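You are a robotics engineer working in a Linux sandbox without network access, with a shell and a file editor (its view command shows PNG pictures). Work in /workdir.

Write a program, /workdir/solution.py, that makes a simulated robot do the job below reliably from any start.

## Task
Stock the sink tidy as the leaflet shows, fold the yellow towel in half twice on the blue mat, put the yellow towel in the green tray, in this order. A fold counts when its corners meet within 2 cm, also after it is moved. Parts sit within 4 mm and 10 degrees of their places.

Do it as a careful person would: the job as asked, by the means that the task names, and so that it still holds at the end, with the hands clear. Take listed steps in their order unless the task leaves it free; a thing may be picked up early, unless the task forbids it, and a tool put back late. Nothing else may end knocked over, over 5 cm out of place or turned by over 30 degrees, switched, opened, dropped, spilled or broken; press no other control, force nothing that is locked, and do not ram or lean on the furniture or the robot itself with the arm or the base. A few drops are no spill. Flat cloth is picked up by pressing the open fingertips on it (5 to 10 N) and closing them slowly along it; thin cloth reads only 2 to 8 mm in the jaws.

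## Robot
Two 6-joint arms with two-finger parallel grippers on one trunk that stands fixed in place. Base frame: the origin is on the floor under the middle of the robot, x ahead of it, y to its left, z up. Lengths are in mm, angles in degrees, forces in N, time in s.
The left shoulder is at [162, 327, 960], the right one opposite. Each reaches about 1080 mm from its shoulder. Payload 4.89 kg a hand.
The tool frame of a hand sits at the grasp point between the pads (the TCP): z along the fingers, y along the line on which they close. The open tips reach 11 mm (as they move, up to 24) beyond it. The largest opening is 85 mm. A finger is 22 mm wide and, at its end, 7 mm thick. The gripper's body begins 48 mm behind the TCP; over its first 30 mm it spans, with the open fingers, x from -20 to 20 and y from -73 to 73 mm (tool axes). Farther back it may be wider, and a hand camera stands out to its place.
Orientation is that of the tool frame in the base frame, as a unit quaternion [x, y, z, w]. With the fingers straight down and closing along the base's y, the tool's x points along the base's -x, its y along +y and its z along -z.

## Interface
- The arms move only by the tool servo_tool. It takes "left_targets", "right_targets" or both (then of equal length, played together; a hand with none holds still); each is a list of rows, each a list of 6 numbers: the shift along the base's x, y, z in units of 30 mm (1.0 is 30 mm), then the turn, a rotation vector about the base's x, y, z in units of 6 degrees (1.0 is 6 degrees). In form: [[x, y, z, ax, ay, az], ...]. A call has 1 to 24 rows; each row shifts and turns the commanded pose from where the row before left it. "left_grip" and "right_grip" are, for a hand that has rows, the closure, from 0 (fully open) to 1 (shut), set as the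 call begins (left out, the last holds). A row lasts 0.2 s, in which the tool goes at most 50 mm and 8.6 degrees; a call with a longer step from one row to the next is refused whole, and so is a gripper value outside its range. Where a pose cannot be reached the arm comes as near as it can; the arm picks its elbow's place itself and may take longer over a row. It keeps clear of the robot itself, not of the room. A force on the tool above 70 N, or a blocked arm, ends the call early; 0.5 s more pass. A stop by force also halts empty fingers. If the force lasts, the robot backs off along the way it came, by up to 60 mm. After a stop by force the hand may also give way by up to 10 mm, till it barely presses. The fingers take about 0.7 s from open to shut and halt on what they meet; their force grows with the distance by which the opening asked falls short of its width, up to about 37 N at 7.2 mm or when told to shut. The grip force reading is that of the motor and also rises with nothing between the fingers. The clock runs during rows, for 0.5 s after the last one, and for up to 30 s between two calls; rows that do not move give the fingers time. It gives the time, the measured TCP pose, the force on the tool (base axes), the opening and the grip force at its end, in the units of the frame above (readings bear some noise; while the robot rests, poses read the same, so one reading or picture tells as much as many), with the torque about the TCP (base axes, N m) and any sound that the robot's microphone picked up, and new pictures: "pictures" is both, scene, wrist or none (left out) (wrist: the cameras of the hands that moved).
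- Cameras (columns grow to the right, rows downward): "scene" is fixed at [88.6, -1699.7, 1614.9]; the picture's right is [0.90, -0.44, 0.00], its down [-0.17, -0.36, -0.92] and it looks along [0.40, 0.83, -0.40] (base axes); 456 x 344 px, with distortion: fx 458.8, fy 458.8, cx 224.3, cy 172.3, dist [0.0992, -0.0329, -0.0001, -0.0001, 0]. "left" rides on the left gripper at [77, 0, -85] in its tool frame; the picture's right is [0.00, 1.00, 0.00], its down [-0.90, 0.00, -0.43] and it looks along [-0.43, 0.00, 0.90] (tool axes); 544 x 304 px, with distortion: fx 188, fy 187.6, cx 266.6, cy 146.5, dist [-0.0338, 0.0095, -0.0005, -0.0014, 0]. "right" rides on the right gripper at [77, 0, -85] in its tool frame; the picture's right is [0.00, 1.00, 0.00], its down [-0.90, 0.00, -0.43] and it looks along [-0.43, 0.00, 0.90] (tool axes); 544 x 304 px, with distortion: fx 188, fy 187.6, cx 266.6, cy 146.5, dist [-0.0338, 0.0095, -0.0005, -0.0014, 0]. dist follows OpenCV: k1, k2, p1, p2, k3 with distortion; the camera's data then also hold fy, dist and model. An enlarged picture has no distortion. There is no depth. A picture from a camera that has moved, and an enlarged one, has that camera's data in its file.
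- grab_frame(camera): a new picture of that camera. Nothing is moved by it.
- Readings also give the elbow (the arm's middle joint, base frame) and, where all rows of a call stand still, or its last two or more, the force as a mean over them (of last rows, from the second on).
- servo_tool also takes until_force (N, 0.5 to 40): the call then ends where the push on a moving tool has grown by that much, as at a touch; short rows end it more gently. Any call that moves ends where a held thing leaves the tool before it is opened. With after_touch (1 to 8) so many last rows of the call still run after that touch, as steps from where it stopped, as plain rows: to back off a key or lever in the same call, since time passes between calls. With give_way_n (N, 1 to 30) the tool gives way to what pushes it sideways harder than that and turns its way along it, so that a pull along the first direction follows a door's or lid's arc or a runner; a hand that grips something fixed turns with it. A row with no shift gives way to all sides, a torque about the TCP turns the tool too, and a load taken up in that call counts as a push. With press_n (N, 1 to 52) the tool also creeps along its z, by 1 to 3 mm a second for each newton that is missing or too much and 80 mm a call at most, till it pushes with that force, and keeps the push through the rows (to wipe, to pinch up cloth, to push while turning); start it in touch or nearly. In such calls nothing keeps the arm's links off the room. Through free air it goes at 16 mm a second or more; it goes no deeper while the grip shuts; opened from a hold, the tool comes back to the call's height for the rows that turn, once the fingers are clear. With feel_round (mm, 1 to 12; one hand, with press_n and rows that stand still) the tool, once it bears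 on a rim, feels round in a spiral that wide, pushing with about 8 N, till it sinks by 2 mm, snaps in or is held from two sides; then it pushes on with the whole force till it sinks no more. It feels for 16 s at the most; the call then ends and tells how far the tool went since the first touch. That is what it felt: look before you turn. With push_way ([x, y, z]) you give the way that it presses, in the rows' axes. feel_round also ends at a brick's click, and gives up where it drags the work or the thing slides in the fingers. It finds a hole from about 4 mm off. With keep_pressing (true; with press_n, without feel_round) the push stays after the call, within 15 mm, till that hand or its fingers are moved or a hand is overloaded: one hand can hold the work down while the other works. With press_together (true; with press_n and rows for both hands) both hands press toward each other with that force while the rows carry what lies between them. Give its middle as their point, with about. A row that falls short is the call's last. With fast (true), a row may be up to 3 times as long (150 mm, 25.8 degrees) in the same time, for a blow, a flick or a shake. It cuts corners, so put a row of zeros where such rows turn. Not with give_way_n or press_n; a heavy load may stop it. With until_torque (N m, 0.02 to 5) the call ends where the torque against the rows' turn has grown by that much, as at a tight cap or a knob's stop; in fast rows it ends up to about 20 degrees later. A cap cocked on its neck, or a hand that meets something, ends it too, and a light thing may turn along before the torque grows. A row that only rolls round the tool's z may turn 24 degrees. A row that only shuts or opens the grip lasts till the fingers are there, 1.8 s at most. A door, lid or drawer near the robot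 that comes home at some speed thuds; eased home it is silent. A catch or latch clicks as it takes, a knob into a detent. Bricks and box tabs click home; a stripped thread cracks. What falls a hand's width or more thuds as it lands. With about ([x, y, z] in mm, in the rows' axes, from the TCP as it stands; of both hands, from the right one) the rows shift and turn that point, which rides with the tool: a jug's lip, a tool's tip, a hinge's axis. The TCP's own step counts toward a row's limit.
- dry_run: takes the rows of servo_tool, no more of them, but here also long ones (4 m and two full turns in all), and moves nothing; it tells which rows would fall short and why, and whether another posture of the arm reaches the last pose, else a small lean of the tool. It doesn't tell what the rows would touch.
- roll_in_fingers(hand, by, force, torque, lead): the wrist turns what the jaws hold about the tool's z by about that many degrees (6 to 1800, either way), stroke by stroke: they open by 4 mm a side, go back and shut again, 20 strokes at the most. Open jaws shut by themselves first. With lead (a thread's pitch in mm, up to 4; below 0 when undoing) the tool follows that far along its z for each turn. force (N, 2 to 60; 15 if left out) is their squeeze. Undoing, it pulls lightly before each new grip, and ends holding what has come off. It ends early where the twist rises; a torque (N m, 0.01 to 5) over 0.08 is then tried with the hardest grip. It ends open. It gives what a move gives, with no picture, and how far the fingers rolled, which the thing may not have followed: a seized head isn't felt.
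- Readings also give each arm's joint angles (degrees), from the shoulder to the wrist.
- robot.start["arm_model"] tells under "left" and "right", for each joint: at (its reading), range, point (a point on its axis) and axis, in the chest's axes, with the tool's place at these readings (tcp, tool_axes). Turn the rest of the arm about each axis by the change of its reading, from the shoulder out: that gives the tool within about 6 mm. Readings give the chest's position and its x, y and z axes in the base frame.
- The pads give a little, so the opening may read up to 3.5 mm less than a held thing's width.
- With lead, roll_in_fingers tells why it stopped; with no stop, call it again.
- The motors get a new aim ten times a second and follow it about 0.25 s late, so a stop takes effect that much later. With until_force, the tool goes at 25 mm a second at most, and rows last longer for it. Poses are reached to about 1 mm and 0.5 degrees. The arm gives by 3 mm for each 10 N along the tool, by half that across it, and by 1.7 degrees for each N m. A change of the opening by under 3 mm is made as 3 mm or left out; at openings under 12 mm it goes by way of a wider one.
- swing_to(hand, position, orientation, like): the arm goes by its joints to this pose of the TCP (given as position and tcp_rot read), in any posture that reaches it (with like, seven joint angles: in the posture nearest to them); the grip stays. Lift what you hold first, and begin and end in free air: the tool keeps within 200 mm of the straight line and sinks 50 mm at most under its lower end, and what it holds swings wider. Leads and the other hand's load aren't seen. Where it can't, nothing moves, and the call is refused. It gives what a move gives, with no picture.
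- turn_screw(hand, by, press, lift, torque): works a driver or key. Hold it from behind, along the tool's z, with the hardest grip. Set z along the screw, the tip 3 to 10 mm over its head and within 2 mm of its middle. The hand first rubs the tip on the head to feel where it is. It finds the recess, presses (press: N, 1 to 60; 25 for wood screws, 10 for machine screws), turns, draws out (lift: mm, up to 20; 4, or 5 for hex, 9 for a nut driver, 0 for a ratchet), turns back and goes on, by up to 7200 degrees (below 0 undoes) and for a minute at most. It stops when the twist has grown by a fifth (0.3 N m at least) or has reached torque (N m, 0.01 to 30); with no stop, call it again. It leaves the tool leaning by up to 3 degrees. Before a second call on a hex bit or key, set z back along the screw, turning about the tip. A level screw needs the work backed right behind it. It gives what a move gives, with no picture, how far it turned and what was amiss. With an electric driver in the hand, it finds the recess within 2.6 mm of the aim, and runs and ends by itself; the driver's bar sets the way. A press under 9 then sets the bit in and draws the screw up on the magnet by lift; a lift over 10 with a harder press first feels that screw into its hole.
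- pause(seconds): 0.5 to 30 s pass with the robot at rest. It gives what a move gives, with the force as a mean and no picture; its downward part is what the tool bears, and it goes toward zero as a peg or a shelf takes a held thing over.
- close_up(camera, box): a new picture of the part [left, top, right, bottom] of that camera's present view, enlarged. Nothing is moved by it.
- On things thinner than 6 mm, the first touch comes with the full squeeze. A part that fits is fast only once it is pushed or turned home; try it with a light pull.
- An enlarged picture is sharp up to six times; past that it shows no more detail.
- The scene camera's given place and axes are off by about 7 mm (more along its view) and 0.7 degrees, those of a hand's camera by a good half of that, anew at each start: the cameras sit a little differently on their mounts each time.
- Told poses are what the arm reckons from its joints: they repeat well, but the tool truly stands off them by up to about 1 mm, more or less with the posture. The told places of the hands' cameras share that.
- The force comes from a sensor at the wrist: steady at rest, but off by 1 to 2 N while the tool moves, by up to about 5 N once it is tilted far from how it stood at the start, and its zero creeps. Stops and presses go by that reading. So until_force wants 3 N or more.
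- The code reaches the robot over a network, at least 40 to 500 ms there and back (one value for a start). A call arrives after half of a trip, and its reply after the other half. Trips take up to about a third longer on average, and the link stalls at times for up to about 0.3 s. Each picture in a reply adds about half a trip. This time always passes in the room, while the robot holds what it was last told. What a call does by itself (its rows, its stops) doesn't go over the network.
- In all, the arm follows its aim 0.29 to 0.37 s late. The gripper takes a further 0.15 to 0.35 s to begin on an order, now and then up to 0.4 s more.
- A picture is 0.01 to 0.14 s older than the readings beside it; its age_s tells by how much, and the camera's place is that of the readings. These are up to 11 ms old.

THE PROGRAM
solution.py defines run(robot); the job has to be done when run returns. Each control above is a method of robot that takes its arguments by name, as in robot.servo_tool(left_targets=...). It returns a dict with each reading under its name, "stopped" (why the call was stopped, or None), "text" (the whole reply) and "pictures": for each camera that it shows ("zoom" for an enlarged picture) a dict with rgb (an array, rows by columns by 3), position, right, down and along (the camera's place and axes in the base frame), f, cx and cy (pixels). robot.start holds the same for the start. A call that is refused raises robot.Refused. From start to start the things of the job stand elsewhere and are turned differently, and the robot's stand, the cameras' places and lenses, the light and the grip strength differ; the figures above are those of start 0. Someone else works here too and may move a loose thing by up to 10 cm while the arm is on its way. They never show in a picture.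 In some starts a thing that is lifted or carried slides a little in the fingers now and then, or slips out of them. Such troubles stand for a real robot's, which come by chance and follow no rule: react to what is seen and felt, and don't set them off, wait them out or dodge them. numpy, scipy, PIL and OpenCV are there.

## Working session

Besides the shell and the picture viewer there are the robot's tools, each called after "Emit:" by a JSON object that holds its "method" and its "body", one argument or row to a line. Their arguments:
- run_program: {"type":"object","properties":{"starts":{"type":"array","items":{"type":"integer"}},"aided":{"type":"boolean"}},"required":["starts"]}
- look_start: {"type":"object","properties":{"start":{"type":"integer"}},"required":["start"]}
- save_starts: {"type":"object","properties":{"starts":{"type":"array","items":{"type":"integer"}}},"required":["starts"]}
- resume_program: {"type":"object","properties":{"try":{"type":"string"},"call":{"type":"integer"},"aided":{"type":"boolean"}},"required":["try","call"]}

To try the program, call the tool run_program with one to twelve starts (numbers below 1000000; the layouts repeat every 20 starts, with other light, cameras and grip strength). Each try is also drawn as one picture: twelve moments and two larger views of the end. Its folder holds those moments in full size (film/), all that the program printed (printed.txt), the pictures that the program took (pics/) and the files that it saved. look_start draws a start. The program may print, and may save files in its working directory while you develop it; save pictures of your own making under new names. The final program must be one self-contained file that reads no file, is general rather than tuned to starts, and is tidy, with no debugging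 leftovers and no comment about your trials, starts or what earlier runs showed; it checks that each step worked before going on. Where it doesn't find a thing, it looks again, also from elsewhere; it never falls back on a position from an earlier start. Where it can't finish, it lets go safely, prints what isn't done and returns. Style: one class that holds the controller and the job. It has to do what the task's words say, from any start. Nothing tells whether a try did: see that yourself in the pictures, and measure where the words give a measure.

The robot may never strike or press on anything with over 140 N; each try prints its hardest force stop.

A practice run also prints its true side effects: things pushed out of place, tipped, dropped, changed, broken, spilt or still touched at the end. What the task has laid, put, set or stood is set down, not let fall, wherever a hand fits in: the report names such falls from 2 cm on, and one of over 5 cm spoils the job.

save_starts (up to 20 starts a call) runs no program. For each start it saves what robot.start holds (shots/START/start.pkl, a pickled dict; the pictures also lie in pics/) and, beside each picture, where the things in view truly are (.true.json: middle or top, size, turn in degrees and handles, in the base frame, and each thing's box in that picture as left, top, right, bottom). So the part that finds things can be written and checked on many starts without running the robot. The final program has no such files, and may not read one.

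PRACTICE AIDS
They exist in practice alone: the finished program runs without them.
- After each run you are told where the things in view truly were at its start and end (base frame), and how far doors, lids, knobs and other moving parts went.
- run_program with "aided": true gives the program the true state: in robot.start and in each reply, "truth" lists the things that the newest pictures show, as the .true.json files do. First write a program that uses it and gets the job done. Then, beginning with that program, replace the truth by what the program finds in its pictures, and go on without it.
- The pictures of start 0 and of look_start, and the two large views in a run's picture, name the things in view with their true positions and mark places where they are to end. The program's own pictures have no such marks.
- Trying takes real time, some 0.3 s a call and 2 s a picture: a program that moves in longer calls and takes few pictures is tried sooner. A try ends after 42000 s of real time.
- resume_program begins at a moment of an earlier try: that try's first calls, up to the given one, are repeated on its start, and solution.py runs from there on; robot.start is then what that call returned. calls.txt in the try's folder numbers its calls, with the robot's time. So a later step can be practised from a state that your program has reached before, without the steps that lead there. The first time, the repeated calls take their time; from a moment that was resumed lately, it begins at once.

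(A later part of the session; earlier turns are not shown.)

```bash
cd /workdir && sed -n 245,482p src/cloth.py
```

```text
        opening = kind[1]
        poses = self.fit({hand: (q + [0, 0, 80, 0, 0, 0], None) for hand, q in self.pinch_poses(grips, kind, flip).items()}, opening)
        for hand in sorted(poses, key=lambda hand: np.linalg.norm((self.where(hand) - poses[hand])[:2])):
            self.travel(hand, poses[hand], opening)
        return {hand: q[3] for hand, q in poses.items()}

    def glide(self, poses, way, path, **options):
        """Moves the hands together through places (ahead along `way`, up) counted from these poses."""
        self.must(self.follow([{hand: (q + [*way * ahead, up, 0, 0, 0], None) for hand, q in poses.items()} for ahead, up in path], **options))
        if not self.holds(poses):
            raise Trouble("the towel slipped out of the fingers")

    def corner_grip(self, hand, corner, final):
        """The grip on a flat corner after which the edge in the jaws' line points to the mat's front once the
        hand's yaw is `final`."""
        second, arm = (corner[2] + corner[3]) / 2 + 45, corner[:2] - [60, 420 * SIDE[hand]]
        skew = np.clip(self.near_turn(self.bearing(arm) + 90 - second, 0, 180), -15, 15) * np.clip(np.linalg.norm(arm) / 50 - 18, 0, 1)
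        inward = self.heading(second + skew)
        yaw = self.near_turn(final + second + skew - self.bearing(-self.back), self.azimuth(hand, corner))
        return {hand: (corner[:2] + (14 + skew / 3) * self.heading(corner[2]) - (5 + abs(skew) / 5) * inward, inward, yaw)}

    def take_first(self, hand, corner, final):
        """Pinches a flat corner of the lying towel."""
        def grip(corner):
            return self.corner_grip(hand, corner, final)

        def best(middle, half, picture):
            return next((place for score, place in self.find_corners(picture, middle, half)
                         if score > 0.7 and abs(grip(place)[hand][2] - self.azimuth(hand, place)) < 170), None)

        for _ in range(5):
            self.hover(grip(corner), HEM)
            seen = best(corner[:2], 70, self.look_down(hand, corner[:2], 75))
            if seen is None:
                self.follow([{hand: (self.where(hand) + [0, 0, 130, 0, 0, 0], None)}], rest=1)
                corner = best(corner[:2], 190, self.look_down(hand, corner[:2], 190))
                if corner is None:
                    break
            elif self.pinch(grip(seen), HEM):
                return
            else:
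                self.let_go([hand], 40)
        raise Trouble("no corner of the towel could be taken")

    def straddle(self, hand, tip, other):
        """Sets the open jaws round a narrow tip of the towel, leaning clear of the other hand's pose. Returns the
        yaw that turns the tip's root towards the other hand in the hang, or None."""
        yaw = self.near_turn(tip[1], self.azimuth(hand, tip[0]), 180)
        self.travel(hand, self.options(hand, self.pose(tip[0], TABLE + 80, yaw))[0][0], 38)
        tip = self.find_tip(hand, tip[0], -self.heading(tip[1]), 30, 30)
        if tip is None:
            return None
        yaw, way = self.near_turn(tip[1], yaw, 180), self.heading(tip[1])
        pitches = np.arange(-40, 41, 4.0)
        point = tip[0] + 8 * way
        poses = np.array([self.pose(point, TABLE + 1.5 + 11 * abs(np.sin(np.radians(pitch))), yaw, pitch * way) for pitch in pitches])
        apart = self.apart(*((poses, other[None]) if hand == "left" else (other[None], poses)), 38)
        goal = poses[np.argmin(np.abs(pitches) + 4 * np.maximum(0, [[22], [10], [10]] - np.array([apart, *self.room(hand, poses, 38)])).sum(0))]
        self.must(self.move({hand: [goal + [0, 0, 60, 0, 0, 0]]}, gap=38))
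        self.must(self.move({hand: [goal + [0, 0, 15, 0, 0, 0], goal]}, step=16))
        return yaw + self.near_turn(self.bearing(self.back) - tip[1], 0) - 45

    def stretch(self, hand, shift):
        """Parts the hands till the edge between them is taut. Returns how far apart they are."""
        self.move({hand: [self.where(hand) + [*shift, 0, 0, 0, 0]]}, step=4.4, until_force=3.5)
        return np.linalg.norm((self.where("left") - self.where("right"))[:2]) * self.holds(HANDS)

    def lay_forward(self, poses, sag={}):
        """Lowers the hanging towel from these poses and trails it towards the robot, so that its other end lies
        flat. Piles up the rest. Some hands may sag."""
        sagging = {hand: q - [0, 0, sag.get(hand, 0), 0, 0, 0] for hand, q in poses.items()}
        depth = np.mean([self.depth(q) for q in poses.values()])
        self.glide(sagging, -self.back, [(0, 417)], step=30, rest=1)
        self.glide(sagging, -self.back, [(0, 400), (24, 381), (90, 346), (245, 240)], step=30)
        self.glide(poses, -self.back, [(depth - 55, 150), (depth - 72, 24)], step=36)
        self.let_go(poses, way=-self.back)

    def spread_out(self):
        """Hangs the towel from two corners and lays it down towards the robot."""
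        near, far = self.near, OTHER[self.near]
        final = self.near_turn(self.bearing(self.aside), 85 - 20 * SIDE[far], 180)
        middle, sag = self.spot(200), 45
        self.look_over(near, middle, 300)
        corners = self.find_corners(self.look_down(near, middle, 280), middle, 290)
        if not corners:
            raise Trouble("no corner of the towel was seen")
        best = corners[0][1]
        tips = [tip for tip in self.tips_of(self.find_outlines(near, middle, 280, True)[0], 30)
                if np.linalg.norm(tip[0] - best[:2]) > 100 and tip[2] > 40 and self.distance(np.r_[tip[0], 0]) > 40]
        other = self.options(far, self.pose(best, TABLE, self.corner_grip(far, best, final)[far][2]))[0][0]
        second = self.straddle(near, tips[0], other) if tips else None
        if second is None:
            raise Trouble("no second tip of the towel was seen")
        self.take_first(far, best, final)
        self.jaws([near], 0)
        if not self.holds(HANDS):
            self.let_go(HANDS)
            raise Trouble("the towel's tip was not gripped")

        def abreast(depth, span, height):
            return {far: self.over(depth, -span / 2, height, final), near: self.over(depth, span / 2, height, second)}

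        lifted = {hand: self.where(hand) + [0, 0, 70, 0, 0, 0] for hand in HANDS}
        turning = {hand: (q + abreast(220, 210, 270)[hand][0]) / 2 for hand, q in lifted.items()}
        apart = turning[far][:2] - turning[near][:2]
        for hand, sign in ((far, 1), (near, -1)):
            turning[hand][:2] += sign * (200 * self.unit(apart) - apart) / 2
        self.follow([*({hand: (q, None) for hand, q in poses.items()} for poses in (lifted, turning)), abreast(220, 210, 270),
                     abreast(DEPTH, 225, 420)], step=36, rest=1)
        span = self.stretch(near, 78 * self.aside)
        if not 246 < span < 300:
            raise Trouble("the hands do not hold a short edge of the towel")
        self.lay_forward({hand: q for hand, (q, _) in abreast(DEPTH, np.sqrt((span - 6) ** 2 - sag ** 2), 0).items()}, {near: sag})

    @staticmethod
    def square_corner(rim, way, side):
        """Where those edges of an outline meet that face `way` and `side`, and how far it strays from a square
        corner there."""
        if not len(rim):
            return np.zeros(2), np.inf
        axes = np.array([way, side])
        rim = rim @ axes.T
        tip = rim[np.argmax(rim.sum(1))]
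        runs = [rim[(np.abs(tip[1 - k] - rim[:, 1 - k] - 33) < 19) & (rim[:, k] > tip[k] - 28), k] for k in (0, 1)]
        if min(map(len, runs)) < 12:
            return np.linalg.solve(axes, tip), np.inf
        corner = np.array([np.median(run) for run in runs])
        return np.linalg.solve(axes, corner), max(np.linalg.norm(corner - tip), *(np.ptp(np.percentile(run, [10, 90])) for run in runs))

    def find_end(self, hand, near, way, side, reach):
        """The towel's corner within reach of a spot, as square_corner gives it, or None."""
        corner, flaw = self.square_corner(self.find_outlines(hand, near, reach + 60)[0], way, side)
        return (corner, flaw) if flaw < np.inf and np.linalg.norm(corner - near) < reach + 5 else None

    def sight_ends(self, ends, way, reach=40):
        """Has each hand's camera find its end {hand: point} of an edge that faces `way`, as find_end does."""
        middle, _, out = self.facing(ends, way)
        return {hand: self.find_end(hand, point, out, self.unit(point - middle), reach) for hand, point in ends.items()}

    def facing(self, ends, way):
        """The middle of an edge, its length, and the way that it faces."""
        across = self.left_of(self.unit(ends["left"] - ends["right"]))
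        return sum(ends.values()) / 2, np.linalg.norm(ends["left"] - ends["right"]), across * np.sign(across @ way)

    def find_quad(self, hand, middle, slant=0.0, in_tray=False):
        """Sights the lying towel from above. Returns its outline, its corners, keyed by (1 for the back or -1,
        1 for the left or -1), and their flaws."""
        self.look_over(hand, middle, 260)
        rim = self.find_outlines(hand, middle, 240, in_tray=in_tray)[0]
        if len(rim) < 200:
            raise Trouble("the towel is not where it was")
        back = self.heading(self.near_turn(cv2.minAreaRect(rim.astype(np.float32))[2], self.bearing(self.back) + slant, 90))
        seen = {(i, j): self.square_corner(rim, i * back, j * self.left_of(back)) for i in (1, -1) for j in (1, -1)}
        return rim, *({key: corner[k] for key, corner in seen.items()} for k in (0, 1))

    def check_fold(self, corners, width):
        """Makes sure, by the folded towel's outline and by the white lines of its top layer, that the layers end together."""
        corner, left, back = corners[-1, -1], corners[1, 1] - corners[1, -1], corners[1, -1] - corners[-1, -1]
        margins = self.margin(corner, corner + 0.6 * left, self.unit(back)), self.margin(corner, corner + back, self.unit(left))
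        if max(*np.abs(margins), abs(np.linalg.norm(left) - width) - 5, abs(np.linalg.norm(back) - HALF - 7) - 8) > 21:
            raise Trouble("the corners of the folded towel do not meet")

    def by_hand(self, left, right):
        """The ends of an edge, the left one first, given to the hands."""
        return dict(zip(HANDS, (left, right) if self.aside @ [-1, 1] > 0 else (right, left)))

    def edge(self, depth, slant=0.0):
        """The ends of a short edge across the lane."""
        half = WIDTH / 2 * self.heading(self.bearing(self.aside) + slant)
        return self.by_hand(self.spot(depth) + half, self.spot(depth) - half)

    def take_edge(self, ends, way, width=0):
        """Pinches the towel near the ends of its edge that faces `way`. Returns a function that gives the hands' poses
        on the mat at another, opposite edge, so wide, and the way that this one faces."""
        def grips(yaws):
            middle, _, out = self.facing(ends, way)
            spots = {hand: point + 5 * out + np.outer(np.arange(18, 50, 4), self.unit(middle - point)) for hand, point in ends.items()}
            return {hand: (row[np.argmax(np.minimum(self.distance(np.c_[row - 24 * out, np.full(8, TABLE + 20)]), 24))], -out,
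                           self.near_turn(self.bearing(out) + 90, yaws[hand], 180)) for hand, row in spots.items()}

        def place(target):
            goal, _, faces = self.facing(target, -out)
            turn = self.near_turn(self.bearing(-faces) - self.bearing(out), 0)
            sides = {hand: (q[:2] - middle) @ self.left_of(out) for hand, q in now.items()}
            return {hand: self.pose(goal + self.left_of(-faces) * (sides[hand] + np.sign(sides[hand]) * slack / 2), TABLE, q[3] + turn,
                                    self.heading(q[3] + turn) * (q[4:] @ self.heading(q[3]))) for hand, q in now.items()}, faces

        for _ in range(3):
            yaws = self.hover(grips(dict.fromkeys(HANDS, 0)), HEM, flip=True)
            ends = {hand: end[0] if end else ends[hand] for hand, end in self.sight_ends(ends, way).items()}
            if self.pinch(grips(yaws), HEM):
                (middle, length, out), now = self.facing(ends, way), {hand: self.where(hand) for hand in HANDS}
                slack = np.clip(width - length, 1, 10)
                self.glide({hand: np.r_[q[:2], TABLE, q[3:]] for hand, q in now.items()}, -out, [(5, 50)], step=24)
                return place
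            self.let_go(HANDS, way=way)
        raise Trouble("the towel's edge was not gripped at both ends")

    def land(self, poses, way, inset, lofty=None):
        """Brings the held edge down on the one that faces `way`, lets go and strokes its curl out, over any rim. A hand
        on a lofty pile passes over it without touching, or it would drag the towel along."""
        def clear(hand, ahead, up):
            q = poses[hand] + [*way * ahead, up + 20 * (hand == lofty), 0, 0, 0]
            balls, radii, _ = self.arm(hand, q + np.outer(np.arange(0, 40, 2), [0, 0, 1, 0, 0, 0]), 28)
            return q + [0, 0, 2 * np.argmax((self.distance(balls[:, [0, 4]]) - radii[0]).min(1) > 2), 0, 0, 0], None

        self.glide(poses, way, [(-inset - 8, 27), (-inset, 13)], step=16, rest=1)
        self.jaws(poses, 28)
        stroke = (2 - inset, 13), (-20, 13), (-4, 13), (6, 50), (6, 90)
        self.must(self.follow([{hand: clear(hand, *place) for hand in poses} for place in stroke], step=15, gap=28))

    def draw_up(self, poses, way, length):
        """Hangs the held towel down before the table, and draws it up over the edge till its lower end lies flat
        at these poses."""
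        brink = np.mean([self.depth(q) for q in poses.values()]) - BRINK
        clear = max(self.depth(q) for q in poses.values()) + 70
        self.glide(poses, way, [(clear - 150, 260), (clear - 50, 375), (clear, 380)], step=36, rest=3)
        self.glide(poses, way, [(clear, 290), (clear - 60, 275), (brink - 135, 235), (brink - 220, 160), (brink - 268, 70),
                                (-length, 45)], step=30)

    def shove(self, hand, start, end):
        """Slides the folded towel to the front. One open finger glides on the mat from one point to another, against
        the closed edge; the other hovers over the cloth and keeps it from arching."""
        opening = 70
        wish = self.pose(start - self.back * opening / 2, TABLE - 2, self.bearing(self.aside), -self.back * self.tilt(8, opening))
        first = self.fit({hand: (wish, self.aside)}, opening, True)[hand]
        first[2] += 11 * abs(np.sin(np.radians(first[4:] @ self.aside)))
        last = first + [*(end - start), 0, 0, 0, 0]
        self.travel(hand, first + [0, 0, 50, 0, 0, 0], opening, TABLE + 70)
        self.must(self.move({hand: [first + [0, 0, 12, 0, 0, 0], first]}, step=16))
        self.must(self.move({hand: [first, first, last]}, step=8, rest=1, press_n=4, push_way=[0, 0, -1]))
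        self.must(self.move({hand: [last + [*(4 * self.back), up, 0, 0, 0] for up in (8, 70)]}, step=24))

    def jut_out(self, hand, middle, side, width, jut):
        """Slides the folded towel by its back edge till its front corner on that side juts out so far over the table's
        edge. Returns its corners; those at the front that droop or are unclear are reckoned from the back ones."""
        slant, goal = SLANT, BRINK - jut + HALF - 9
        for attempt in range(5):
```

```bash
cd /workdir && cat src/job.py && cat src/sight.py
```

```text
from tidy import *
from cloth import *


class Job:
    """Stocks the sink tidy, folds the towel twice and lays it into the green tray."""

    def __init__(self, robot):
        self.robot, self.state = robot, dict(robot.start)
        self.mounts = {hand: (np.zeros(4), -1) for hand in HANDS}
        self.gains, self.blocks, self.parts, self.homes = {}, {}, {}, {}
        self.origin = self.back = self.aside = self.near = self.lane = self.tidy = self.stripes = None

    def work(self):
        steps = [("finding the things", self.survey), ("stocking the sink tidy", self.stock_tidy),
                 ("folding the towel", self.fold_towel), ("putting the towel into the green tray", self.put_in_tray)]
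        try:
            while steps:
                steps[0][1]()
                del steps[0]
        except (Trouble, self.robot.Refused) as trouble:
            print(f"Not done: {', '.join(name for name, _ in steps)} ({trouble}).")
        try:
            self.lay_off()
            for hand in HANDS:
                self.park(hand)
        except (Trouble, self.robot.Refused) as trouble:
            print(f"The hands could not be taken clear ({trouble}).")
import itertools
import cv2
from motion import *

# Colours as the hand cameras show them; several for one name cover shade and glare.
COLOURS = {
    "mat": [(105, 122, 130), (110, 140, 165), (62, 72, 72), (200, 220, 232)],
    "brown": [(108, 63, 43), (48, 27, 19), (165, 100, 72), (130, 92, 80)],
    "white": [(165, 146, 122), (95, 85, 72), (190, 184, 175), (205, 187, 160)],
    "wood": [(180, 128, 74), (120, 82, 46), (240, 190, 125)],
    "yellow": [(185, 145, 28), (110, 82, 10), (250, 222, 75)],
    "green": [(58, 115, 52), (28, 52, 18), (100, 150, 95)],
    "moss": [(56, 79, 59), (32, 46, 35), (100, 125, 100)],
    "blue": [(50, 75, 115), (28, 36, 55)],
    "pink": [(240, 150, 128), (165, 92, 78), (254, 195, 172), (225, 180, 168), (250, 208, 186)],
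    "glare": [(254, 246, 224), (254, 228, 205), (245, 242, 235)],
    "black": [(34, 30, 28), (58, 56, 56)],
}
# The parts in the leaflet's order: colours, the ratio of width to length if it is a block, the profile
# (height, radius or half length), the height of the fingertips and the width in the grip, its socket's
# place along the tidy and rim height, and by how much rounded edges make the socket seem too near.
PARTS = {
    "bottle": (("green",), None, [(2, 22), (38, 22), (68, 22), (86, 22), (104, 11), (120, 11), (120, 3), (128, 3)], 62, 44, 109.6, 37, 0.8),
    "brush": (("wood",), None, [(0, 24.5), (22, 24.5), (23.5, 26), (30, 25), (33, 11), (43, 13), (49, 16.5), (61, 16)], 19, 49, 46.3, 21, 0.4),
    "stopper": (("black",), None, [(1, 15.5), (10, 18), (10, 7), (32, 7)], 18, 14, -12.1, 21, 0.6),
    "block": (("moss",), 2 / 3, [(0, 24), (34, 24), (42, 24)], 14.5, 48, -64.0, 22, 1.5),
    "soap": (("pink", "glare"), 1 / 2, [(2, 23.5), (38, 23.5)], 19, 48, -115.0, 22, 0.6),
}
FINGER = (77, 70, 63)
FOOT = TABLE + 4
SEAT = FOOT + 7


class Sight:
    @staticmethod
    def project(picture, points):
        """The pixels at which a picture shows points."""
        seen = (np.asarray(points, float) - picture["position"]) @ np.c_[picture["right"], picture["down"], picture["along"]]
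        depth = np.maximum(seen[..., 2], 1.0)
        x, y = seen[..., 0] / depth, seen[..., 1] / depth
        if picture.get("dist") is not None:
            k1, k2, p1, p2, k3 = picture["dist"]
            r2 = np.minimum(x * x + y * y, 4.0)
            gain = 1 + r2 * (k1 + r2 * (k2 + r2 * k3))
            x, y = x * gain + 2 * p1 * x * y + p2 * (r2 + 2 * x * x), y * gain + p1 * (r2 + 2 * y * y) + 2 * p2 * x * y
        return np.stack([picture["f"] * x + picture["cx"], picture.get("fy", picture["f"]) * y + picture["cy"]], -1)

    @staticmethod
    def sample(image, pixels, border=cv2.BORDER_CONSTANT):
        """An image's values at an array (rows, columns, 2) of pixels."""
        return cv2.remap(image, np.clip(pixels, -9999, 9999).astype(np.float32), None, cv2.INTER_LINEAR, borderMode=border)

    @staticmethod
    def lines(*strokes, pitch=2.0):
        """Points along strokes (lists of corners), and the stroke's direction at each."""
        points, ways = [], []
        for stroke in strokes:
            stroke = np.asarray(stroke, float)
            for a, b in zip(stroke, stroke[1:]):
                length = max(np.linalg.norm(b - a), 1e-6)
                count = max(1, round(length / pitch))
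                points += list(a + np.outer((np.arange(count) + 0.5) / count, b - a))
                ways += [(b - a) / length] * count
        return np.array(points), np.array(ways)

    @staticmethod
    def placed(points, places):
        """A thing's own points in the base frame, for each of its places [x, y, yaw]."""
        places = np.atleast_2d(places)
        c, s = np.cos(np.radians(places[:, 2:3])), np.sin(np.radians(places[:, 2:3]))
        x, y, z = np.asarray(points, float).T
        return np.stack([places[:, :1] + c * x - s * y, places[:, 1:2] + s * x + c * y, 0 * c + z], -1)

    def contrast(self, picture, outline, put, tries, blur):
        """How well an outline (points, directions) lies on a picture's edges, seen with a blur of so many mm.
        put(points, tries) places the points for each row of parameters."""
        points, ways = outline
        pixels = self.project(picture, put(points, tries))
        middle = tries[[len(tries) // 2]]
        along = self.project(picture, put(points + ways, middle))[0] - self.project(picture, put(points, middle))[0]
        lengths = np.maximum(np.linalg.norm(along, axis=1), 1e-6)
        reach = max(1.0, blur * np.median(lengths))
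        normals = reach * along[:, ::-1] * [1, -1] / lengths[:, None]
        soft = cv2.GaussianBlur(np.log(picture["rgb"].astype(np.float32) + 12), (0, 0), max(0.8, reach / 2))
        a, b = (self.sample(soft, pixels + side * normals, cv2.BORDER_REPLICATE) for side in (1, -1))
        return ((np.sqrt(np.linalg.norm(a - b, axis=-1) + 0.03) - 0.33) * self.sample(picture["clear"], pixels)).mean(1)

    def snap(self, picture, outline, put, start, spans):
        """The parameters within about `spans` of `start` that lay an outline best on the edges, and its contrast."""
        steps = [np.linspace(-span, span, 7) if span else [0.0] for span in spans]
        grid = np.stack(np.meshgrid(*steps), -1).reshape(-1, len(spans))
        best = np.array(start, float)
        for shrink in 0.5 ** np.arange(int(np.log2(spans[0] / 0.2)) + 1):
            tries = best + grid * shrink
            scores = self.contrast(picture, outline, put, tries, spans[0] * shrink / 4)
            best = tries[np.argmax(scores)]
        return best, scores.max()

    def calibrate(self, hand):
        """Finds how the camera sits off its given place by where it shows the pads of the open fingers."""
        rot, tcp = self.tool(hand)
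        inner = self.state[hand + "_finger_gap"] / 2 + 0.2
        strokes = []
        for y, thick in ((inner, 6.15), (-inner, -6.15)):
            strokes += [[(-11.35, y, -22), (-11.35, y, 4)], [(-5, y, 10.8), (5, y, 10.8)],
                        [(11.35, y + thick, -22), (11.35, y + thick, 4)]]
            strokes += [[(10, y + 0.25 * thick, 8.15), (10, y + 0.85 * thick, 8.15)]] * 5
        outline = self.lines(*strokes, pitch=1.0)
        picture = self.look(hand, rot.apply([(15, 58, 20), (15, -58, 20), (0, 0, -45)]) + tcp, raw=True)

        def put(points, tries):
            seen = rot.apply(points) + tcp - picture["position"] - rot.apply(tries[:, :3])[:, None]
            return picture["position"] + seen - np.radians(tries[:, 3, None, None]) * np.cross(picture["along"], seen)

        roughs = [self.snap(picture, outline, put, np.zeros(4), (span, span, span, 0))[0] for span in (3, 6, 11)]
        fits = [self.snap(picture, outline, put, rough, (2, 2, 2, 1)) for rough in roughs]
        self.mounts[hand] = max(self.mounts[hand], *fits, key=lambda mount: mount[1] - np.linalg.norm(mount[0]) / 200)

    def look(self, hand, points=None, raw=False):
        """A picture of that hand's camera, enlarged to show the points, with the camera's true place."""
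        rot, tcp = self.tool(hand)
        if points is None:
            picture = self.robot.grab_frame(camera=hand)["pictures"][hand]
        else:
            lens = self.robot.start["pictures"][hand]
            then = Rot.from_quat(self.robot.start[hand + "_tcp_rot"]) * rot.inv()
            pixels = self.project(lens, then.apply(np.asarray(points) - tcp) + self.robot.start[hand + "_position"])
            limit = lens["rgb"].shape[1::-1]
            low = np.clip(pixels.min(0) - 4, 0, np.subtract(limit, 30))
            high = np.clip(pixels.max(0) + 4, low + 30, limit)
            picture = self.robot.close_up(camera=hand, box=[int(v) for v in (*low, *high)])["pictures"]["zoom"]
        mount = np.zeros(4) if raw else self.mounts[hand][0]
        roll = Rot.from_rotvec(np.multiply(picture["along"], mount[3]), degrees=True)
        picture = dict(picture, position=picture["position"] + rot.apply(mount[:3]), hand=hand,
                       right=roll.apply(picture["right"]), down=roll.apply(picture["down"]),
                       clear=np.ones(picture["rgb"].shape[:2], np.float32))
        half = self.state[hand + "_finger_gap"] / 2
        tip = TIP + 1 - 13 * (half / 42.5) ** 2
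        finger = [(12, half - 1, half + 8, tip), (14, half - 1, half + 19, tip - 12), (22, half - 1, half + 45, -45)]
        for side, levels in () if raw else ((1, finger), (-1, finger), (1, [(25, -85, 85, -38), (25, -85, 85, -65)])):
            corners = [(i * x, side * y, z) for x, *ys, z in levels for y in ys for i in (1, -1)]
            self.hide(picture, rot.apply(corners) + tcp)
        return picture

    def hide(self, picture, corners):
        """Marks the part of a picture that a body with these corners covers."""
        cv2.fillConvexPoly(picture["clear"], cv2.convexHull(self.project(picture, corners).astype(np.int32)), 0.0)

    @staticmethod
    def shares(rgb):
        """For each colour's name, how surely each pixel has it."""
        def features(colour):
            level = np.log(np.asarray(colour, np.float32) + 10)
            return np.stack([1.5 * (level[..., 0] - level[..., 1]), level[..., 2] - level[..., 1], 0.25 * level.mean(-1)], -1)

        seen = features(cv2.GaussianBlur(rgb, (0, 0), 0.8))
        off = np.array([np.min([((seen - features(c)) ** 2).sum(-1) for c in shades], 0) for shades in COLOURS.values()])
        weights = np.exp(-(off - off.min(0)) / 0.008)
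        return dict(zip(COLOURS, (weights / weights.sum(0)).astype(np.float32)))

    def tint(self, picture, names):
        if "shares" not in picture:
            picture["shares"] = self.shares(picture["rgb"] * self.gains[picture["hand"]])
        return picture["clear"] * sum(picture["shares"][name] for name in names)

    def balance(self, picture):
        """Takes a camera's colour cast from how it shows the open fingers, and then more finely from the mat."""
        def match(colour, pixels, most):
            gains = colour / np.median(pixels.reshape(-1, 3) + 0.1, 0)
            self.gains[picture["hand"]] = np.clip(gains / gains.mean(), 1 - most, 1 + most).astype(np.float32)
            picture.pop("shares", None)

        if picture["hand"] not in self.gains:
            rot, tcp = self.tool(picture["hand"])
            pads = [rot.apply([(11.4, side * 45.7, z) for z in range(-20, 5)]) + tcp for side in (1, -1)]
            match(FINGER, self.sample(picture["rgb"], self.project(picture, pads)), 0.035)
        mat = picture["rgb"][self.tint(picture, ["mat"]) > 0.8]
        if len(mat) > 5000:
            match(COLOURS["mat"][0], mat, 0.08)

    @staticmethod
    def ring(z, radius, ratio=None, middle=0.0):
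        """The corners of a level circle, or of a rectangle that lies across the x axis."""
        if ratio:
            return np.array([(middle + i * ratio * radius, j * radius, z) for i, j in ((1, 1), (1, -1), (-1, -1), (-1, 1), (1, 1))])
        angles = np.linspace(0, 2 * np.pi, 25)
        return np.c_[middle + radius * np.cos(angles), radius * np.sin(angles), z + 0 * angles]

    def search(self, picture, colours, inside, outside, near, reach, turns, least=1.0):
        """Places [x, y, yaw] on the mat about `near`, with their scores and the best first, where points `inside`
        show the colours and those `outside` don't. The share `least` of them should be in view."""
        layers = np.dstack([cv2.GaussianBlur(self.tint(picture, colours), (0, 0), 1.5), picture["clear"]])
        steps = np.arange(-reach, reach + 1, 4.0)
        tries = near + np.stack(np.meshgrid(steps, steps, turns), -1).reshape(-1, 3)
        tries = tries[(np.abs((tries[:, :2] - self.origin) @ np.c_[self.back, self.aside] - (205, 0)) < (215, 490)).all(1)]
        a, b = (np.vstack([self.sample(layers, self.project(picture, self.placed(points, some))).mean(1)
                           for some in np.array_split(tries, len(turns))]) for points in (inside, outside))
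        scores = a[:, 0] / np.maximum(a[:, 1], least) - b[:, 0] / np.maximum(b[:, 1], 0.2)
        while True:
            best = tries[np.argmax(scores)]
            yield best, scores.max()
            scores[np.linalg.norm((tries - best)[:, :2], axis=1) < 7 + reach / 10] = -1

    def part_outline(self, name, eye, sunk):
        """Those edges of a part that are seen from `eye`, both in the part's own frame. It may stand so deep in a socket."""
        ratio, profile = PARTS[name][1:3]
        strokes = [self.ring(z, r, ratio) for z, r in profile]
        if ratio:
            strokes += list(np.stack(strokes, 1)[:4])
        else:
            across = self.unit([eye[1], -eye[0], 0])
            strokes += [[side * r * across + [0, 0, z] for z, r in profile] for side in (1, -1)]
        points, ways = self.lines(*strokes, pitch=2.5)
        x, y, z = (points + np.linspace(0.004, 0.6, 120)[:, None, None] * (eye - points)).transpose(2, 0, 1)
        out = np.maximum(np.abs(x) / ratio, np.abs(y)) if ratio else np.hypot(x, y)
        hidden = (out < np.interp(z, *np.transpose(profile), left=-1, right=-1) - 0.3) | (z < sunk) & (out > self.extent(name)[1] / 2 + 1)
        return points[~hidden.any(0)], ways[~hidden.any(0)]

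    @staticmethod
    def extent(name):
        """A part's thickness, width and height."""
        ratio, profile = PARTS[name][1:3]
        wide = 2 * max(r for _, r in profile)
        return wide * (ratio or 1), wide, profile[-1][0]

    def fit_part(self, picture, name, starts, stance, shift, turn, sunk=-np.inf):
        """The best merit and place that fitting a part's edges gives from these scored places. Its own points are first
        rotated by `stance` and shifted; `turn` tells whether its yaw is to be fitted."""
        fits = []
        for place, score in starts:
            for span in (8, 2):
                eye = Rot.from_euler("z", -place[2], degrees=True).apply(picture["position"] - [*place[:2], 0])
                points, ways = map(stance.apply, self.part_outline(name, stance.inv().apply(eye - shift), sunk))
                place, contrast = self.snap(picture, (points + shift, ways), self.placed, place, (span, span, 1.5 * span * turn))
            fits.append((score + 2 * contrast, place))
        return max(fits, key=lambda fit: fit[0])

    def find_upright(self, picture, name, near, reach, foot=FOOT):
        """The merit and the place [x, y, yaw] of a part that stands."""
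        colours, ratio, profile = PARTS[name][:3]
        wide = self.extent(name)[1] / 2
        top = max(z for z, r in profile if r == wide)
        levels = (12, 78) if name == "bottle" else (top,)
        inside = np.vstack([self.ring(foot + z, wide * k, ratio)[:-1:1 if ratio else 3] for z in levels for k in (0.5, 0.85)])
        outside = self.lines(self.ring(foot + top, wide + 9, ratio), pitch=6)[0][::1 if ratio else 2]
        toward = (picture["position"][:2] - near[:2]) @ np.c_[self.heading(near[2]), self.heading(near[2] + 90)]
        outside[outside[:, :2] @ toward > 0, 2] = foot
        starts = self.search(picture, colours, inside, outside, near, reach, np.arange(-80, 91, 10) if ratio and reach > 20 else [0])
        sunk = FOOT + PARTS[name][6] - SEAT if foot == SEAT else -np.inf
        return self.fit_part(picture, name, itertools.islice(starts, 4), Rot.identity(), foot * UP, bool(ratio), sunk)

    def find_lying(self, picture, name, near, reach):
        """The merit and the place [x, y, bearing of its top] of a part that lies on its side."""
        (thick, wide, high), (colours, ratio, profile) = self.extent(name), PARTS[name][:3]
        shares = {"bottle": (0.06, 0.2, 0.58, 0.7), "brush": (0.45, 0.7, 0.9), "block": (0.1, 0.4, 0.7)}.get(name, (0.15, 0.5, 0.85))
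        inside = np.array([((share - 0.5) * high, k * np.interp(share * high, *np.transpose(profile)), FOOT + thick * (1 if ratio else 0.6))
                           for share in shares for k in (-0.75, 0, 0.75)])
        outside = self.lines(self.ring(FOOT + thick / 2, wide / 2 + 10, (high + 20) / (wide + 20)), pitch=14)[0]
        found = self.search(picture, ["blue"] if name == "block" else colours, inside, outside, near, reach, np.arange(0, 360, 15))
        starts = [(place + [*self.heading(place[2]) * inside[:, 0].mean() * turn / 90, turn], score)
                  for place, score in itertools.islice(found, 3) for turn in (0, 90 if name == "soap" else 180)]
        return self.fit_part(picture, name, starts, Rot.from_euler("y", 90, degrees=True), [-high / 2, 0, FOOT + thick / 2], True)

    def tidy_outline(self):
        strokes = [self.ring(FOOT + 5, 34, 141 / 34)]
        for _, ratio, profile, _, _, middle, rim, _ in PARTS.values():
            wide = max(r for _, r in profile)
            for extra in (1.4, 4.7):
                strokes.append(self.ring(FOOT + rim, wide + extra, ratio and (wide * ratio + extra) / (wide + extra), middle))
        return self.lines(*strokes, pitch=3)

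    def find_tidy(self, picture, near):
        """The place [x, y, yaw] of the tidy, with its x towards the bottle's socket, or None."""
        inside = np.array([(x, y, FOOT + 5) for x in np.linspace(-132, 132, 12) for y in (-28, 28)])
        outside = self.lines(self.ring(FOOT + 5, 42, 3.55), pitch=24)[0]
        place, score = next(self.search(picture, ("white", "glare"), inside, outside, near, 150, np.arange(-88, 90, 4), 0.8))
        outline = self.tidy_outline()
        along, across, turn = (a.reshape(-1, 1) for a in np.meshgrid(np.arange(-110, 111, 2), np.arange(-6, 7, 2), [-1.5, 0, 1.5]))
        shifts = np.c_[along * self.heading(place[2]) + across * self.heading(place[2] + 90), turn]
        fits = []
        for flip in (0, 180):
            tries = place + shifts + [0, 0, flip]
            rough = tries[np.argmax(self.contrast(picture, outline, self.placed, tries, 1.2))]
            fits.append(self.snap(picture, outline, self.placed, rough, (3, 3, 1.5)))
        place, contrast = max(fits, key=lambda fit: fit[1])
        return place if score > 0.3 and contrast > 0.15 else None

    def view(self, hand, spot, height, yaw, gap=85.0):
        """Points a hand's camera at a spot on the table, with the fingertips about so high above it."""
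        leans = np.arange(-24.0, 60, 4)[:, None] * self.unit(np.subtract(spot[:2], [60, 420 * SIDE[hand]]))
        poses = np.c_[np.tile([*spot[:2], TABLE + height, yaw], (len(leans), 1)), leans]
        rots = self.rotation(poses)
        eye, ray = rots.apply([77, 0, -109]), rots.apply([-0.258, 0, 0.966])
        poses[:, :2] -= eye[:, :2] + ray[:, :2] * ((height + eye[:, 2]) / np.maximum(-ray[:, 2], 0.3))[:, None]
        free, slack = self.room(hand, poses, gap)
        other = np.tile(self.where(OTHER[hand]), (len(poses), 1))
        apart = self.apart(*((poses, other) if hand == "left" else (other, poses)), gap)
        cost = np.degrees(np.arccos(-ray[:, 2])) + np.linalg.norm(leans, axis=1)
        cost += 4 * np.maximum(0, 20 - np.min([free, slack, apart], 0))
        self.travel(hand, poses[np.argmin(cost)], gap)

    def survey(self):
        """Looks over the table from high up and maps its colours. Finds the mat and the two trays on it."""
        cell, corner = 4.0, np.array([100.0, -1100.0])
        grid = np.dstack([*np.meshgrid(np.arange(330) * cell + corner[0], np.arange(520) * cell + corner[1]),
                          np.full((520, 330), TABLE)])
        names = (["mat"], ["green", "moss"], ["brown", "pink"])
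        total, weight = np.zeros((*grid.shape[:2], len(names) + 1)), np.zeros((*grid.shape[:2], 1))
        self.move({hand: [np.r_[self.where(hand)[:2], 1120, self.where(hand)[3:]]] for hand in HANDS}, gap=85)
        for count, (x, y, lean) in enumerate(((530, -50, -10), (660, -50, 18), (640, 200, 10), (640, -300, 10))):
            self.move({hand: [self.pose((x, y + 250 * SIDE[hand]), 1130, 0, (lean, 0))] for hand in HANDS}, rest=1)
            for hand in HANDS:
                if count == 0:
                    self.calibrate(hand)
                picture = self.look(hand)
                self.balance(picture)
                layers = np.dstack([self.tint(picture, colours) for colours in names] + [picture["rgb"].mean(-1, np.float32)])
                pixels = self.project(picture, grid)
                share = (self.sample(picture["clear"], pixels) / np.linalg.norm((grid - picture["position"]) / 500, axis=-1) ** 4)[..., None]
                seen = self.sample(layers, pixels)
                seen[..., 1] = np.minimum(seen[..., 1], self.sample(layers, self.project(picture, grid + 26 * UP))[..., 1])
                total += share * seen
                weight += share
            mat, green, brown, light = np.moveaxis(total / np.maximum(weight, 1e-9), -1, 0)
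            box = self.patch(self.within_mat(mat > 0.5, grid), grid, 1500, join=True)
            if count == 0 or box is None:
                continue
            middle, angle, (long, wide) = box
            along, across = self.heading(angle), self.heading(angle + 90)
            u, v = (grid[..., :2] - middle) @ along, (grid[..., :2] - middle) @ across
            on_mat = (np.abs(u) < long / 2 + 10) & (np.abs(v) < wide / 2 + 10)
            trays = [self.patch(cv2.dilate(colour * on_mat, np.ones((2, 2))) > 0.5, grid, 500) for colour in (green, brown)]
            if all(trays):
                break
        else:
            raise Trouble("the mat with its two trays was not found")
        beyond = [light[(np.abs(u) < long / 2) & (np.abs(side * v - wide / 2 - 130) < 80) & (weight[..., 0] > 0)] for side in (1, -1)]
        side = middle @ across if abs(middle @ across) > 400 else np.median(beyond[0]) - np.median(beyond[1])
        self.back = across * np.sign(side)
        self.aside = self.left_of(self.back)
        self.near = "right" if self.back[1] > 0.5 else "left"
        self.origin = middle - self.back * wide / 2
        for k, (depth, height) in enumerate(((425, 60), (450, 120), (480, 190), (510, 270))):
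            self.blocks[k] = (self.origin + self.back * (depth + 150), self.bearing(self.back), (300, 1200), TABLE + height)
        self.blocks["green tray"] = (*trays[0], TABLE + 28)
        self.blocks["brown tray"] = (*trays[1], TABLE + 12)

    def within_mat(self, mask, grid):
        """That part of a map's mask which a frame of the mat's size holds most of."""
        edges, best = np.arange(-1800, 1800, 4.0), np.zeros_like(mask)
        for angle in range(180):
            inside = mask
            for way, size in ((self.heading(angle + 90), 488), (self.heading(angle), 980)):
                run = grid[..., :2] @ way
                start = edges[np.convolve(np.histogram(run[inside], edges)[0], np.ones(size // 4), "valid").argmax()]
                inside = inside & (run >= start) & (run < start + size)
            best = inside if inside.sum() > best.sum() else best
        return best

    @staticmethod
    def patch(mask, grid, least, join=False):
        """The rectangle (middle, direction, size) round a map's largest patch, or round all that are large."""
        mask = cv2.morphologyEx(mask.astype(np.uint8), cv2.MORPH_OPEN, np.ones((3, 3)))
        _, labels, stats, _ = cv2.connectedComponentsWithStats(mask)
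        areas = np.r_[0, stats[1:, cv2.CC_STAT_AREA]]
        if areas.max() < least:
            return None
        chosen = areas >= (areas.max() / 20 if join else areas.max())
        middle, size, angle = cv2.minAreaRect(grid[chosen[labels]][:, :2].astype(np.float32))
        return np.array(middle), angle + 90 * (size[1] > size[0]), (max(size), min(size))
```

```bash
cd /workdir && cat src/motion.py && cat build.py && cat tmp/mk.py && cat tmp/ed.py
```

```text
import numpy as np
from scipy.spatial.transform import Rotation as Rot

HANDS = ("left", "right")
SIDE = {"left": 1, "right": -1}
OTHER = {"left": "right", "right": "left"}
TABLE = 740.0
TIP = 24.0
DOWN = Rot.from_quat([0, 1, 0, 0])
STILL = [[0.0] * 6]
UP = np.array([0.0, 0.0, 1.0])


class Trouble(Exception):
    """A step did not go as planned."""


class Motion:
    # A pose is [x, y, z, yaw, lean x, lean y]: the place of the shut fingertips, the turn of the hand about
    # the vertical, and the angles by which the fingers point away from straight down.

    @staticmethod
    def heading(angle):
        return np.array([np.cos(np.radians(angle)), np.sin(np.radians(angle))])

    @staticmethod
    def bearing(v):
        return float(np.degrees(np.arctan2(v[1], v[0])))

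    @staticmethod
    def near_turn(angle, near, period=360):
        return near + (angle - near + period / 2) % period - period / 2

    @staticmethod
    def unit(v):
        return np.asarray(v, float) / np.linalg.norm(v)

    @staticmethod
    def left_of(way):
        return np.array([-way[1], way[0]])

    @staticmethod
    def pose(xy, z, yaw=0.0, lean=(0.0, 0.0)):
        return np.array([xy[0], xy[1], z, yaw, lean[0], lean[1]], float)

    @staticmethod
    def rotation(q):
        q = np.asarray(q)
        zero = np.zeros_like(q[..., 3])
        lean = Rot.from_rotvec(np.stack([q[..., 5], -q[..., 4], zero], -1), degrees=True)
        return lean * Rot.from_rotvec(np.stack([zero, zero, q[..., 3]], -1), degrees=True) * DOWN

    def posed(self, point, rot, rough):
        """The pose with this place and rotation, and a yaw near `rough`."""
        z = rot.apply(UP)
        lean = z[:2] / max(1e-9, np.hypot(*z[:2])) * np.degrees(np.arccos(np.clip(-z[2], -1, 1)))
        yaw = (self.rotation([0, 0, 0, 0, *lean]) * DOWN.inv()).inv() * rot * DOWN.inv()
        return np.r_[point, self.near_turn(yaw.as_rotvec(degrees=True)[2], rough), lean]

    def tipped(self, q, lean):
        """A pose tipped over by a further lean."""
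        return self.posed(q[:3], self.rotation([0, 0, 0, 0, *lean]) * DOWN.inv() * self.rotation(q), q[3])

    def tool(self, hand):
        return Rot.from_quat(self.state[hand + "_tcp_rot"]), np.array(self.state[hand + "_position"])

    def where(self, hand):
        (rot, tcp), joints = self.tool(hand), self.state[hand + "_joint angles"]
        return self.posed(tcp + TIP * rot.apply(UP), rot, (joints[6] - joints[0]) * SIDE[hand])

    def arm(self, hand, poses, gap):
        """Balls (centres, radii) that cover the arm at each pose, and how far it is from full stretch."""
        poses = np.atleast_2d(poses)
        axes = self.rotation(poses).as_matrix()
        z, side = axes[:, :, 2], SIDE[hand]
        tcp = poses[:, :3] - TIP * z
        base = np.array([60.0, 420.0 * side, 960.0])
        wrist = tcp - 242 * z
        reach = np.maximum(np.hypot(*(wrist - base)[:, :2].T), 140)
        turn = np.arctan2(*(wrist - base)[:, 1::-1].T) + side * np.arcsin(134 / reach)
        ahead = np.c_[np.cos(turn), np.sin(turn), 0 * turn]
        across = np.cross(UP, ahead)
        inward = -side * across
        link = np.cross(z, across)
        link /= np.linalg.norm(link, axis=1)[:, None]
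        joint = wrist - 100 * link - 134 * inward
        span = np.linalg.norm(joint - base, axis=1)
        along = (joint - base) / span[:, None]
        short = np.clip(span, 60, 816)
        part = (425 ** 2 - 392 ** 2 + short ** 2) / (2 * short)
        elbow = base + along * part[:, None] + np.cross(along, across) * np.sqrt(np.maximum(425 ** 2 - part ** 2, 0))[:, None]
        half = gap / 2
        body = [(0, s * y, back, r) for s in (1, -1) for y, back, r in
                ((half + 5, 5, 12), (half + 9, -20, 14), (half * 0.55 + 28, -52, 21), (32, -80, 21))]
        body += [(0, 0, -85, 34), (0, 0, -120, 40), (0, 0, -160, 42), (0, 0, -200, 42), (0, 0, -242, 44),
                 (0, 0, -265, 42), (77, 0, -95, 27), (50, 0, -115, 22)]
        body = np.array(body, float)
        balls = [tcp[:, None] + np.einsum("nij,kj->nki", axes, body[:, :3])]
        radii = list(body[:, 3])
        for start, end, count, radius in ((wrist - 120 * link, wrist - 40 * link, 3, 43),
                                          (joint - 15 * inward, joint + 90 * inward, 3, 43),
                                          (joint, elbow, 9, 44), (elbow, elbow + 140 * inward, 3, 62),
                                          (elbow + 138 * inward, base + 138 * inward, 7, 56)):
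            balls.append(start[:, None] + (end - start)[:, None] * np.linspace(0, 1, count)[:, None])
            radii += [radius] * count
        twist = np.abs(poses[:, 3] - np.degrees(turn))
        return np.concatenate(balls, 1), np.array(radii), np.minimum(817 - span, 3 * (175 - twist))

    def room(self, hand, poses, gap):
        """The least distance, at each pose, of the arm from the room's things, and from the end of its reach."""
        balls, radii, slack = self.arm(hand, poses, gap)
        balls, radii = balls[:, :-10], radii[:-10]
        free = (balls[:, :, 2] - radii - TABLE)[:, [2, 3, *range(6, len(radii))]].min(1)
        return np.minimum(free, (self.distance(balls) - radii).min(1)), slack

    def strain(self, hand, poses, gap):
        """A cost for poses that come near the room's things, or near the end of the arm's reach."""
        free, slack = self.room(hand, poses, gap)
        return 3 * max(0, 15 - slack.min()) + 3 * max(0, 6 - free.min())

    def distance(self, points):
        """How far points are from the things on the table."""
        least = np.full(points.shape[:-1], 999.0)
        for centre, angle, size, top in self.blocks.values():
            c, s = self.heading(angle)
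            d = points[..., :2] - centre
            out = np.stack([np.abs(d @ [c, s]) - size[0] / 2, np.abs(d @ [-s, c]) - size[1] / 2, points[..., 2] - top], -1)
            least = np.minimum(least, np.linalg.norm(np.maximum(out, 0), axis=-1) + np.minimum(out.max(-1), 0))
        return least

    def apart(self, left, right, gap):
        """The least distance between the arms for each pair of poses."""
        a, radii, _ = self.arm("left", left, gap)
        b = self.arm("right", right, gap)[0]
        square = (a * a).sum(-1)[:, :, None] + (b * b).sum(-1)[:, None] - 2 * a @ b.transpose(0, 2, 1)
        return (np.sqrt(np.maximum(square, 0)) - radii[:, None] - radii).min((1, 2))

    def servo(self, **order):
        self.state.update(self.robot.servo_tool(**order))
        return self.state

    def spread(self, ways, step, turn=8.2):
        """The poses, row by row, that lead the hands through their waypoints together."""
        rows = {hand: [self.where(hand)] for hand in ways}
        for goals in zip(*ways.values()):
            count = 1.0
            for hand, goal in zip(ways, goals):
                fine = np.linspace(rows[hand][-1], goal, 9)
                rots = self.rotation(fine)
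                shifts = np.linalg.norm(np.diff(fine[:, :3] - TIP * rots.apply(UP), axis=0), axis=1)
                angles = np.degrees((rots[1:] * rots[:-1].inv()).magnitude())
                count = max(count, 8 * shifts.max() / step, 8 * angles.max() / turn)
            count = int(np.ceil(count))
            for hand, goal in zip(ways, goals):
                rows[hand] += list(np.linspace(rows[hand][-1], goal, count + 1)[1:])
        return {hand: np.array(poses) for hand, poses in rows.items()}

    def move(self, ways, step=46, gap=None, rest=0, **options):
        """Leads each hand through its waypoints. Returns why the move was stopped, or None. It goes on where the
        robot only takes something to have left the fingers: the opening tells that better."""
        plan = self.spread(ways, step)
        while True:
            count = len(plan[next(iter(ways))]) - 1
            size = int(np.ceil((count + rest) / np.ceil((count + rest) / 24)))
            order = {} if gap is None else {hand + "_grip": max(0.0, 1 - gap / 85) for hand in ways}
            for hand, poses in plan.items():
                rots = self.rotation(poses)
                shifts = np.diff(poses[:, :3] - TIP * rots.apply(UP), axis=0) / 30
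                turns = (rots[1:] * rots[:-1].inv()).as_rotvec(degrees=True) / 6
                order[hand + "_targets"] = (np.c_[shifts, turns].tolist() + STILL * rest)[:size]
            stopped = self.servo(**order, **options)["stopped"]
            if stopped and "left the tool" in stopped:
                row = np.argmin(sum(np.linalg.norm(poses[:size + 1] - self.where(hand), axis=1) for hand, poses in plan.items()))
                plan = self.spread({hand: poses[min(row + 1, count):] for hand, poses in plan.items()}, step + 1)
            elif stopped:
                return stopped
            elif size < count:
                plan = {hand: poses[size:] for hand, poses in plan.items()}
            else:
                return "fell short" if max(np.linalg.norm((self.where(hand) - ways[hand][-1])[:3]) for hand in ways) > 15 else None

    def options(self, hand, q, way=None, gap=0.0, flip=False):
        """The best poses, with their costs, that lean a pose (along `way`, if one is given) or turn it by half turns
        till it is in reach and clear."""
        outward = self.unit(q[:2] - [60, 420 * SIDE[hand]])
        way, tilts = (outward, (0, -12, 12, -24, 24)) if way is None else (way, 0)
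        lean, tilt, turn = (a.ravel() for a in np.meshgrid(np.arange(-36.0, 64, 4), tilts, np.arange(-360, 361, 180) if flip else 0))
        poses = q + np.c_[np.zeros((len(lean), 3)), turn, np.outer(lean, way) + np.outer(tilt, self.left_of(way))]
        free, slack = self.room(hand, poses, gap)
        cost = np.abs(lean) + 1.3 * np.abs(tilt) + 4 * np.maximum(0, 13 - slack) + 4 * np.maximum(0, 14 - free)
        cost += flip * (np.abs(poses[:, 3]) + np.abs(poses[:, 3] - self.where(hand)[3])) / 30
        poses[:, :2] -= np.outer(np.clip(6 - slack, 0, 40), outward)
        best = np.argsort(cost)[:24]
        return poses[best], cost[best]

    def fit(self, wishes, gap=0.0, flip=False):
        """For {hand: (pose, way to lean)}: the best poses that also keep the arms apart."""
        (left, first), (right, second) = (self.options(hand, *wishes[hand], gap, flip) if hand in wishes else
                                          (self.where(hand)[None], np.zeros(1)) for hand in HANDS)
        i, j = np.indices((len(left), len(right))).reshape(2, -1)
        k = np.argmin(first[i] + second[j] + 2 * np.maximum(0, [[10], [22]] - self.apart(left[i], right[j], gap)).sum(0))
        return {hand: q for hand, q in zip(HANDS, (left[i[k]], right[j[k]])) if hand in wishes}

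    def follow(self, wishes, **options):
        """Moves through a list of wishes as fit takes them."""
        steps = [self.fit(wish, options.get("gap") or 0.0) for wish in wishes]
        return self.move({hand: [step[hand] for step in steps] for hand in steps[0]}, **options)

    def travel(self, hand, goal, gap, least=0.0):
        """Takes an empty hand to a pose: over the things on the table, clear of the other arm and no lower than `least`."""
        now, other = self.where(hand), self.where(OTHER[hand])
        home = self.unit([60, 420 * SIDE[hand]] - (now + goal)[:2] / 2)
        bow = np.array([0, 0.8, 1, 0.8, 0])
        plans = []
        for rise, wide in sorted(np.ndindex(10, 3), key=sum):
            z = max(least, min(now[2], goal[2])) + 35 * rise
            sloping = np.linspace(max(z, now[2]), max(z, goal[2]), 5)
            for heights in (sloping, sloping + 40 * bow, z):
                over = np.linspace(now, goal, 5) + 90 * wide * np.outer(bow, [*home, 0, 0, 0, 0])
                over[:, 2] = heights
                over = [q if slack > 8 else self.options(hand, q, None, gap)[0][0] for q, slack in zip(over, self.arm(hand, over, gap)[2])]
                way = np.array([now, *over, goal])
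                poses = np.linspace(way[:-1], way[1:], 10, axis=1).reshape(-1, 6)
                free, slack = self.room(hand, poses[10:-10], gap)
                pair = (poses, other[None]) if hand == "left" else (other[None], poses)
                fault = max(0, 12 - free.min()) + max(0, 10 - self.apart(*pair, gap)[1:-1].min()) + max(0, 2 - slack.min())
                plans.append((40 * fault + np.linalg.norm(np.diff(way[:, :3], axis=0), axis=1).sum(), way))
            if min(cost for cost, _ in plans) < np.abs(goal - now)[:3].sum() + 70 * (rise + wide):
                break
        way = min(plans, key=lambda plan: plan[0])[1]
        bends = np.abs(np.diff(way, 2, axis=0)).max(1) > 1e-6
        way = [q for q, before, bend in zip(way[1:], way, [*bends, True]) if bend and np.abs(q - before).max() > 1]
        self.must(self.move({hand: way or [goal]}, gap=gap, rest=1))

    @staticmethod
    def must(stopped):
        if stopped and "left the tool" not in stopped:
            raise Trouble("a move ended early: " + stopped)

    def azimuth(self, hand, point):
        """The yaw at which the wrist is in the middle of its range."""
        return self.bearing(point[:2] - [60, 420 * SIDE[hand]]) + 8 * SIDE[hand]

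    def park(self, hand):
        """Takes an empty hand out of the way; first the other one, if that has come over to its side."""
        rests = {arm: self.pose((430, 470 * SIDE[arm]), 1090) for arm in HANDS}
        if np.linalg.norm((self.where(hand) - rests[hand])[:3]) > 30:
            for arm in (OTHER[hand], hand) if self.where(OTHER[hand])[1] * SIDE[hand] > 100 else (hand,):
                self.travel(arm, rests[arm], self.state[arm + "_finger_gap"])

    def laden(self, hand):
        return self.state[hand + "_finger_gap"] > 0.5 and self.state[hand + "_grasp_force"] > 3

    def jaws(self, hands, gap, rows=1):
        order = {hand + "_targets": STILL * rows for hand in hands}
        self.servo(**order, **{hand + "_grip": max(0.0, 1 - gap / 85) for hand in hands})
"""merges src/*.py into one self-contained file: python3 build.py OUT"""
import re,sys
head,body=[],[]
for name in ('job','motion','sight','tidy','cloth'):
    s=open(f'/workdir/src/{name}.py').read()
    s=re.sub(r'class Trouble\(Exception\):\n.*?\n\n\n','',s,flags=re.S)
    s=re.sub(r'^(import|from) .*\n','',s,flags=re.M)
    s=re.sub(r'^.*  # dev\n','',s,flags=re.M)
    top,rest=re.split(r'^class \w+:\n',s,flags=re.M)
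    head.append(top.strip('\n'))
    title={'motion':'Moving the arms','sight':'Seeing','tidy':'The sink tidy','cloth':'The towel'}.get(name)
    body.append((f'    # ---- {title}\n\n' if title else '')+rest.strip('\n'))
out='import itertools\n\nimport cv2\nimport numpy as np\nfrom scipy.spatial.transform import Rotation as Rot\n\n'
out+='\n\n'.join(h for h in head if h)+'\n\n\nclass Job:\n'+'\n\n'.join(body)+'\n\n\ndef run(robot):\n    Job(robot).work()\n'
open(sys.argv[1],'w').write(out.replace('Trouble','RuntimeError'))
"""solution.py = the built program + (when aided) logging and the trial's variants from tmp/trial.py"""
import subprocess,re
subprocess.run(['python3','/workdir/build.py','/workdir/tmp/built.py'],check=True)
s=open('/workdir/tmp/built.py').read().split('\n\ndef run(robot)')[0]
for f in ('dev5.py','dev6.py','tmp/trial.py'):
    t=open('/workdir/'+f).read(); t=re.sub(r'^(from (tidy|cloth|dev\w+) import|import sys; sys.path).*\n','',t,flags=re.M); s+='\nimport sys\n'+t.replace('Trouble','RuntimeError').replace('Sight.look','Job.look')
open('/workdir/solution.py','w').write(s); compile(s,'s','exec')
import re
class Ed:
    def __init__(e,f): e.f=f; e.s=open(f).read()
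    def rep(e,a,b,n=1):
        assert e.s.count(a)==n,(e.s.count(a),a); e.s=e.s.replace(a,b); return e
    def method(e,name,new):
        m=re.search(r'    def '+name+r'\(.*?(?=\n    (?:def |@static)|\Z)',e.s,re.S); e.s=e.s[:m.start()]+new.strip('\n')+'\n'+e.s[m.end():]; return e
    def save(e): open(e.f,'w').write(e.s)
```

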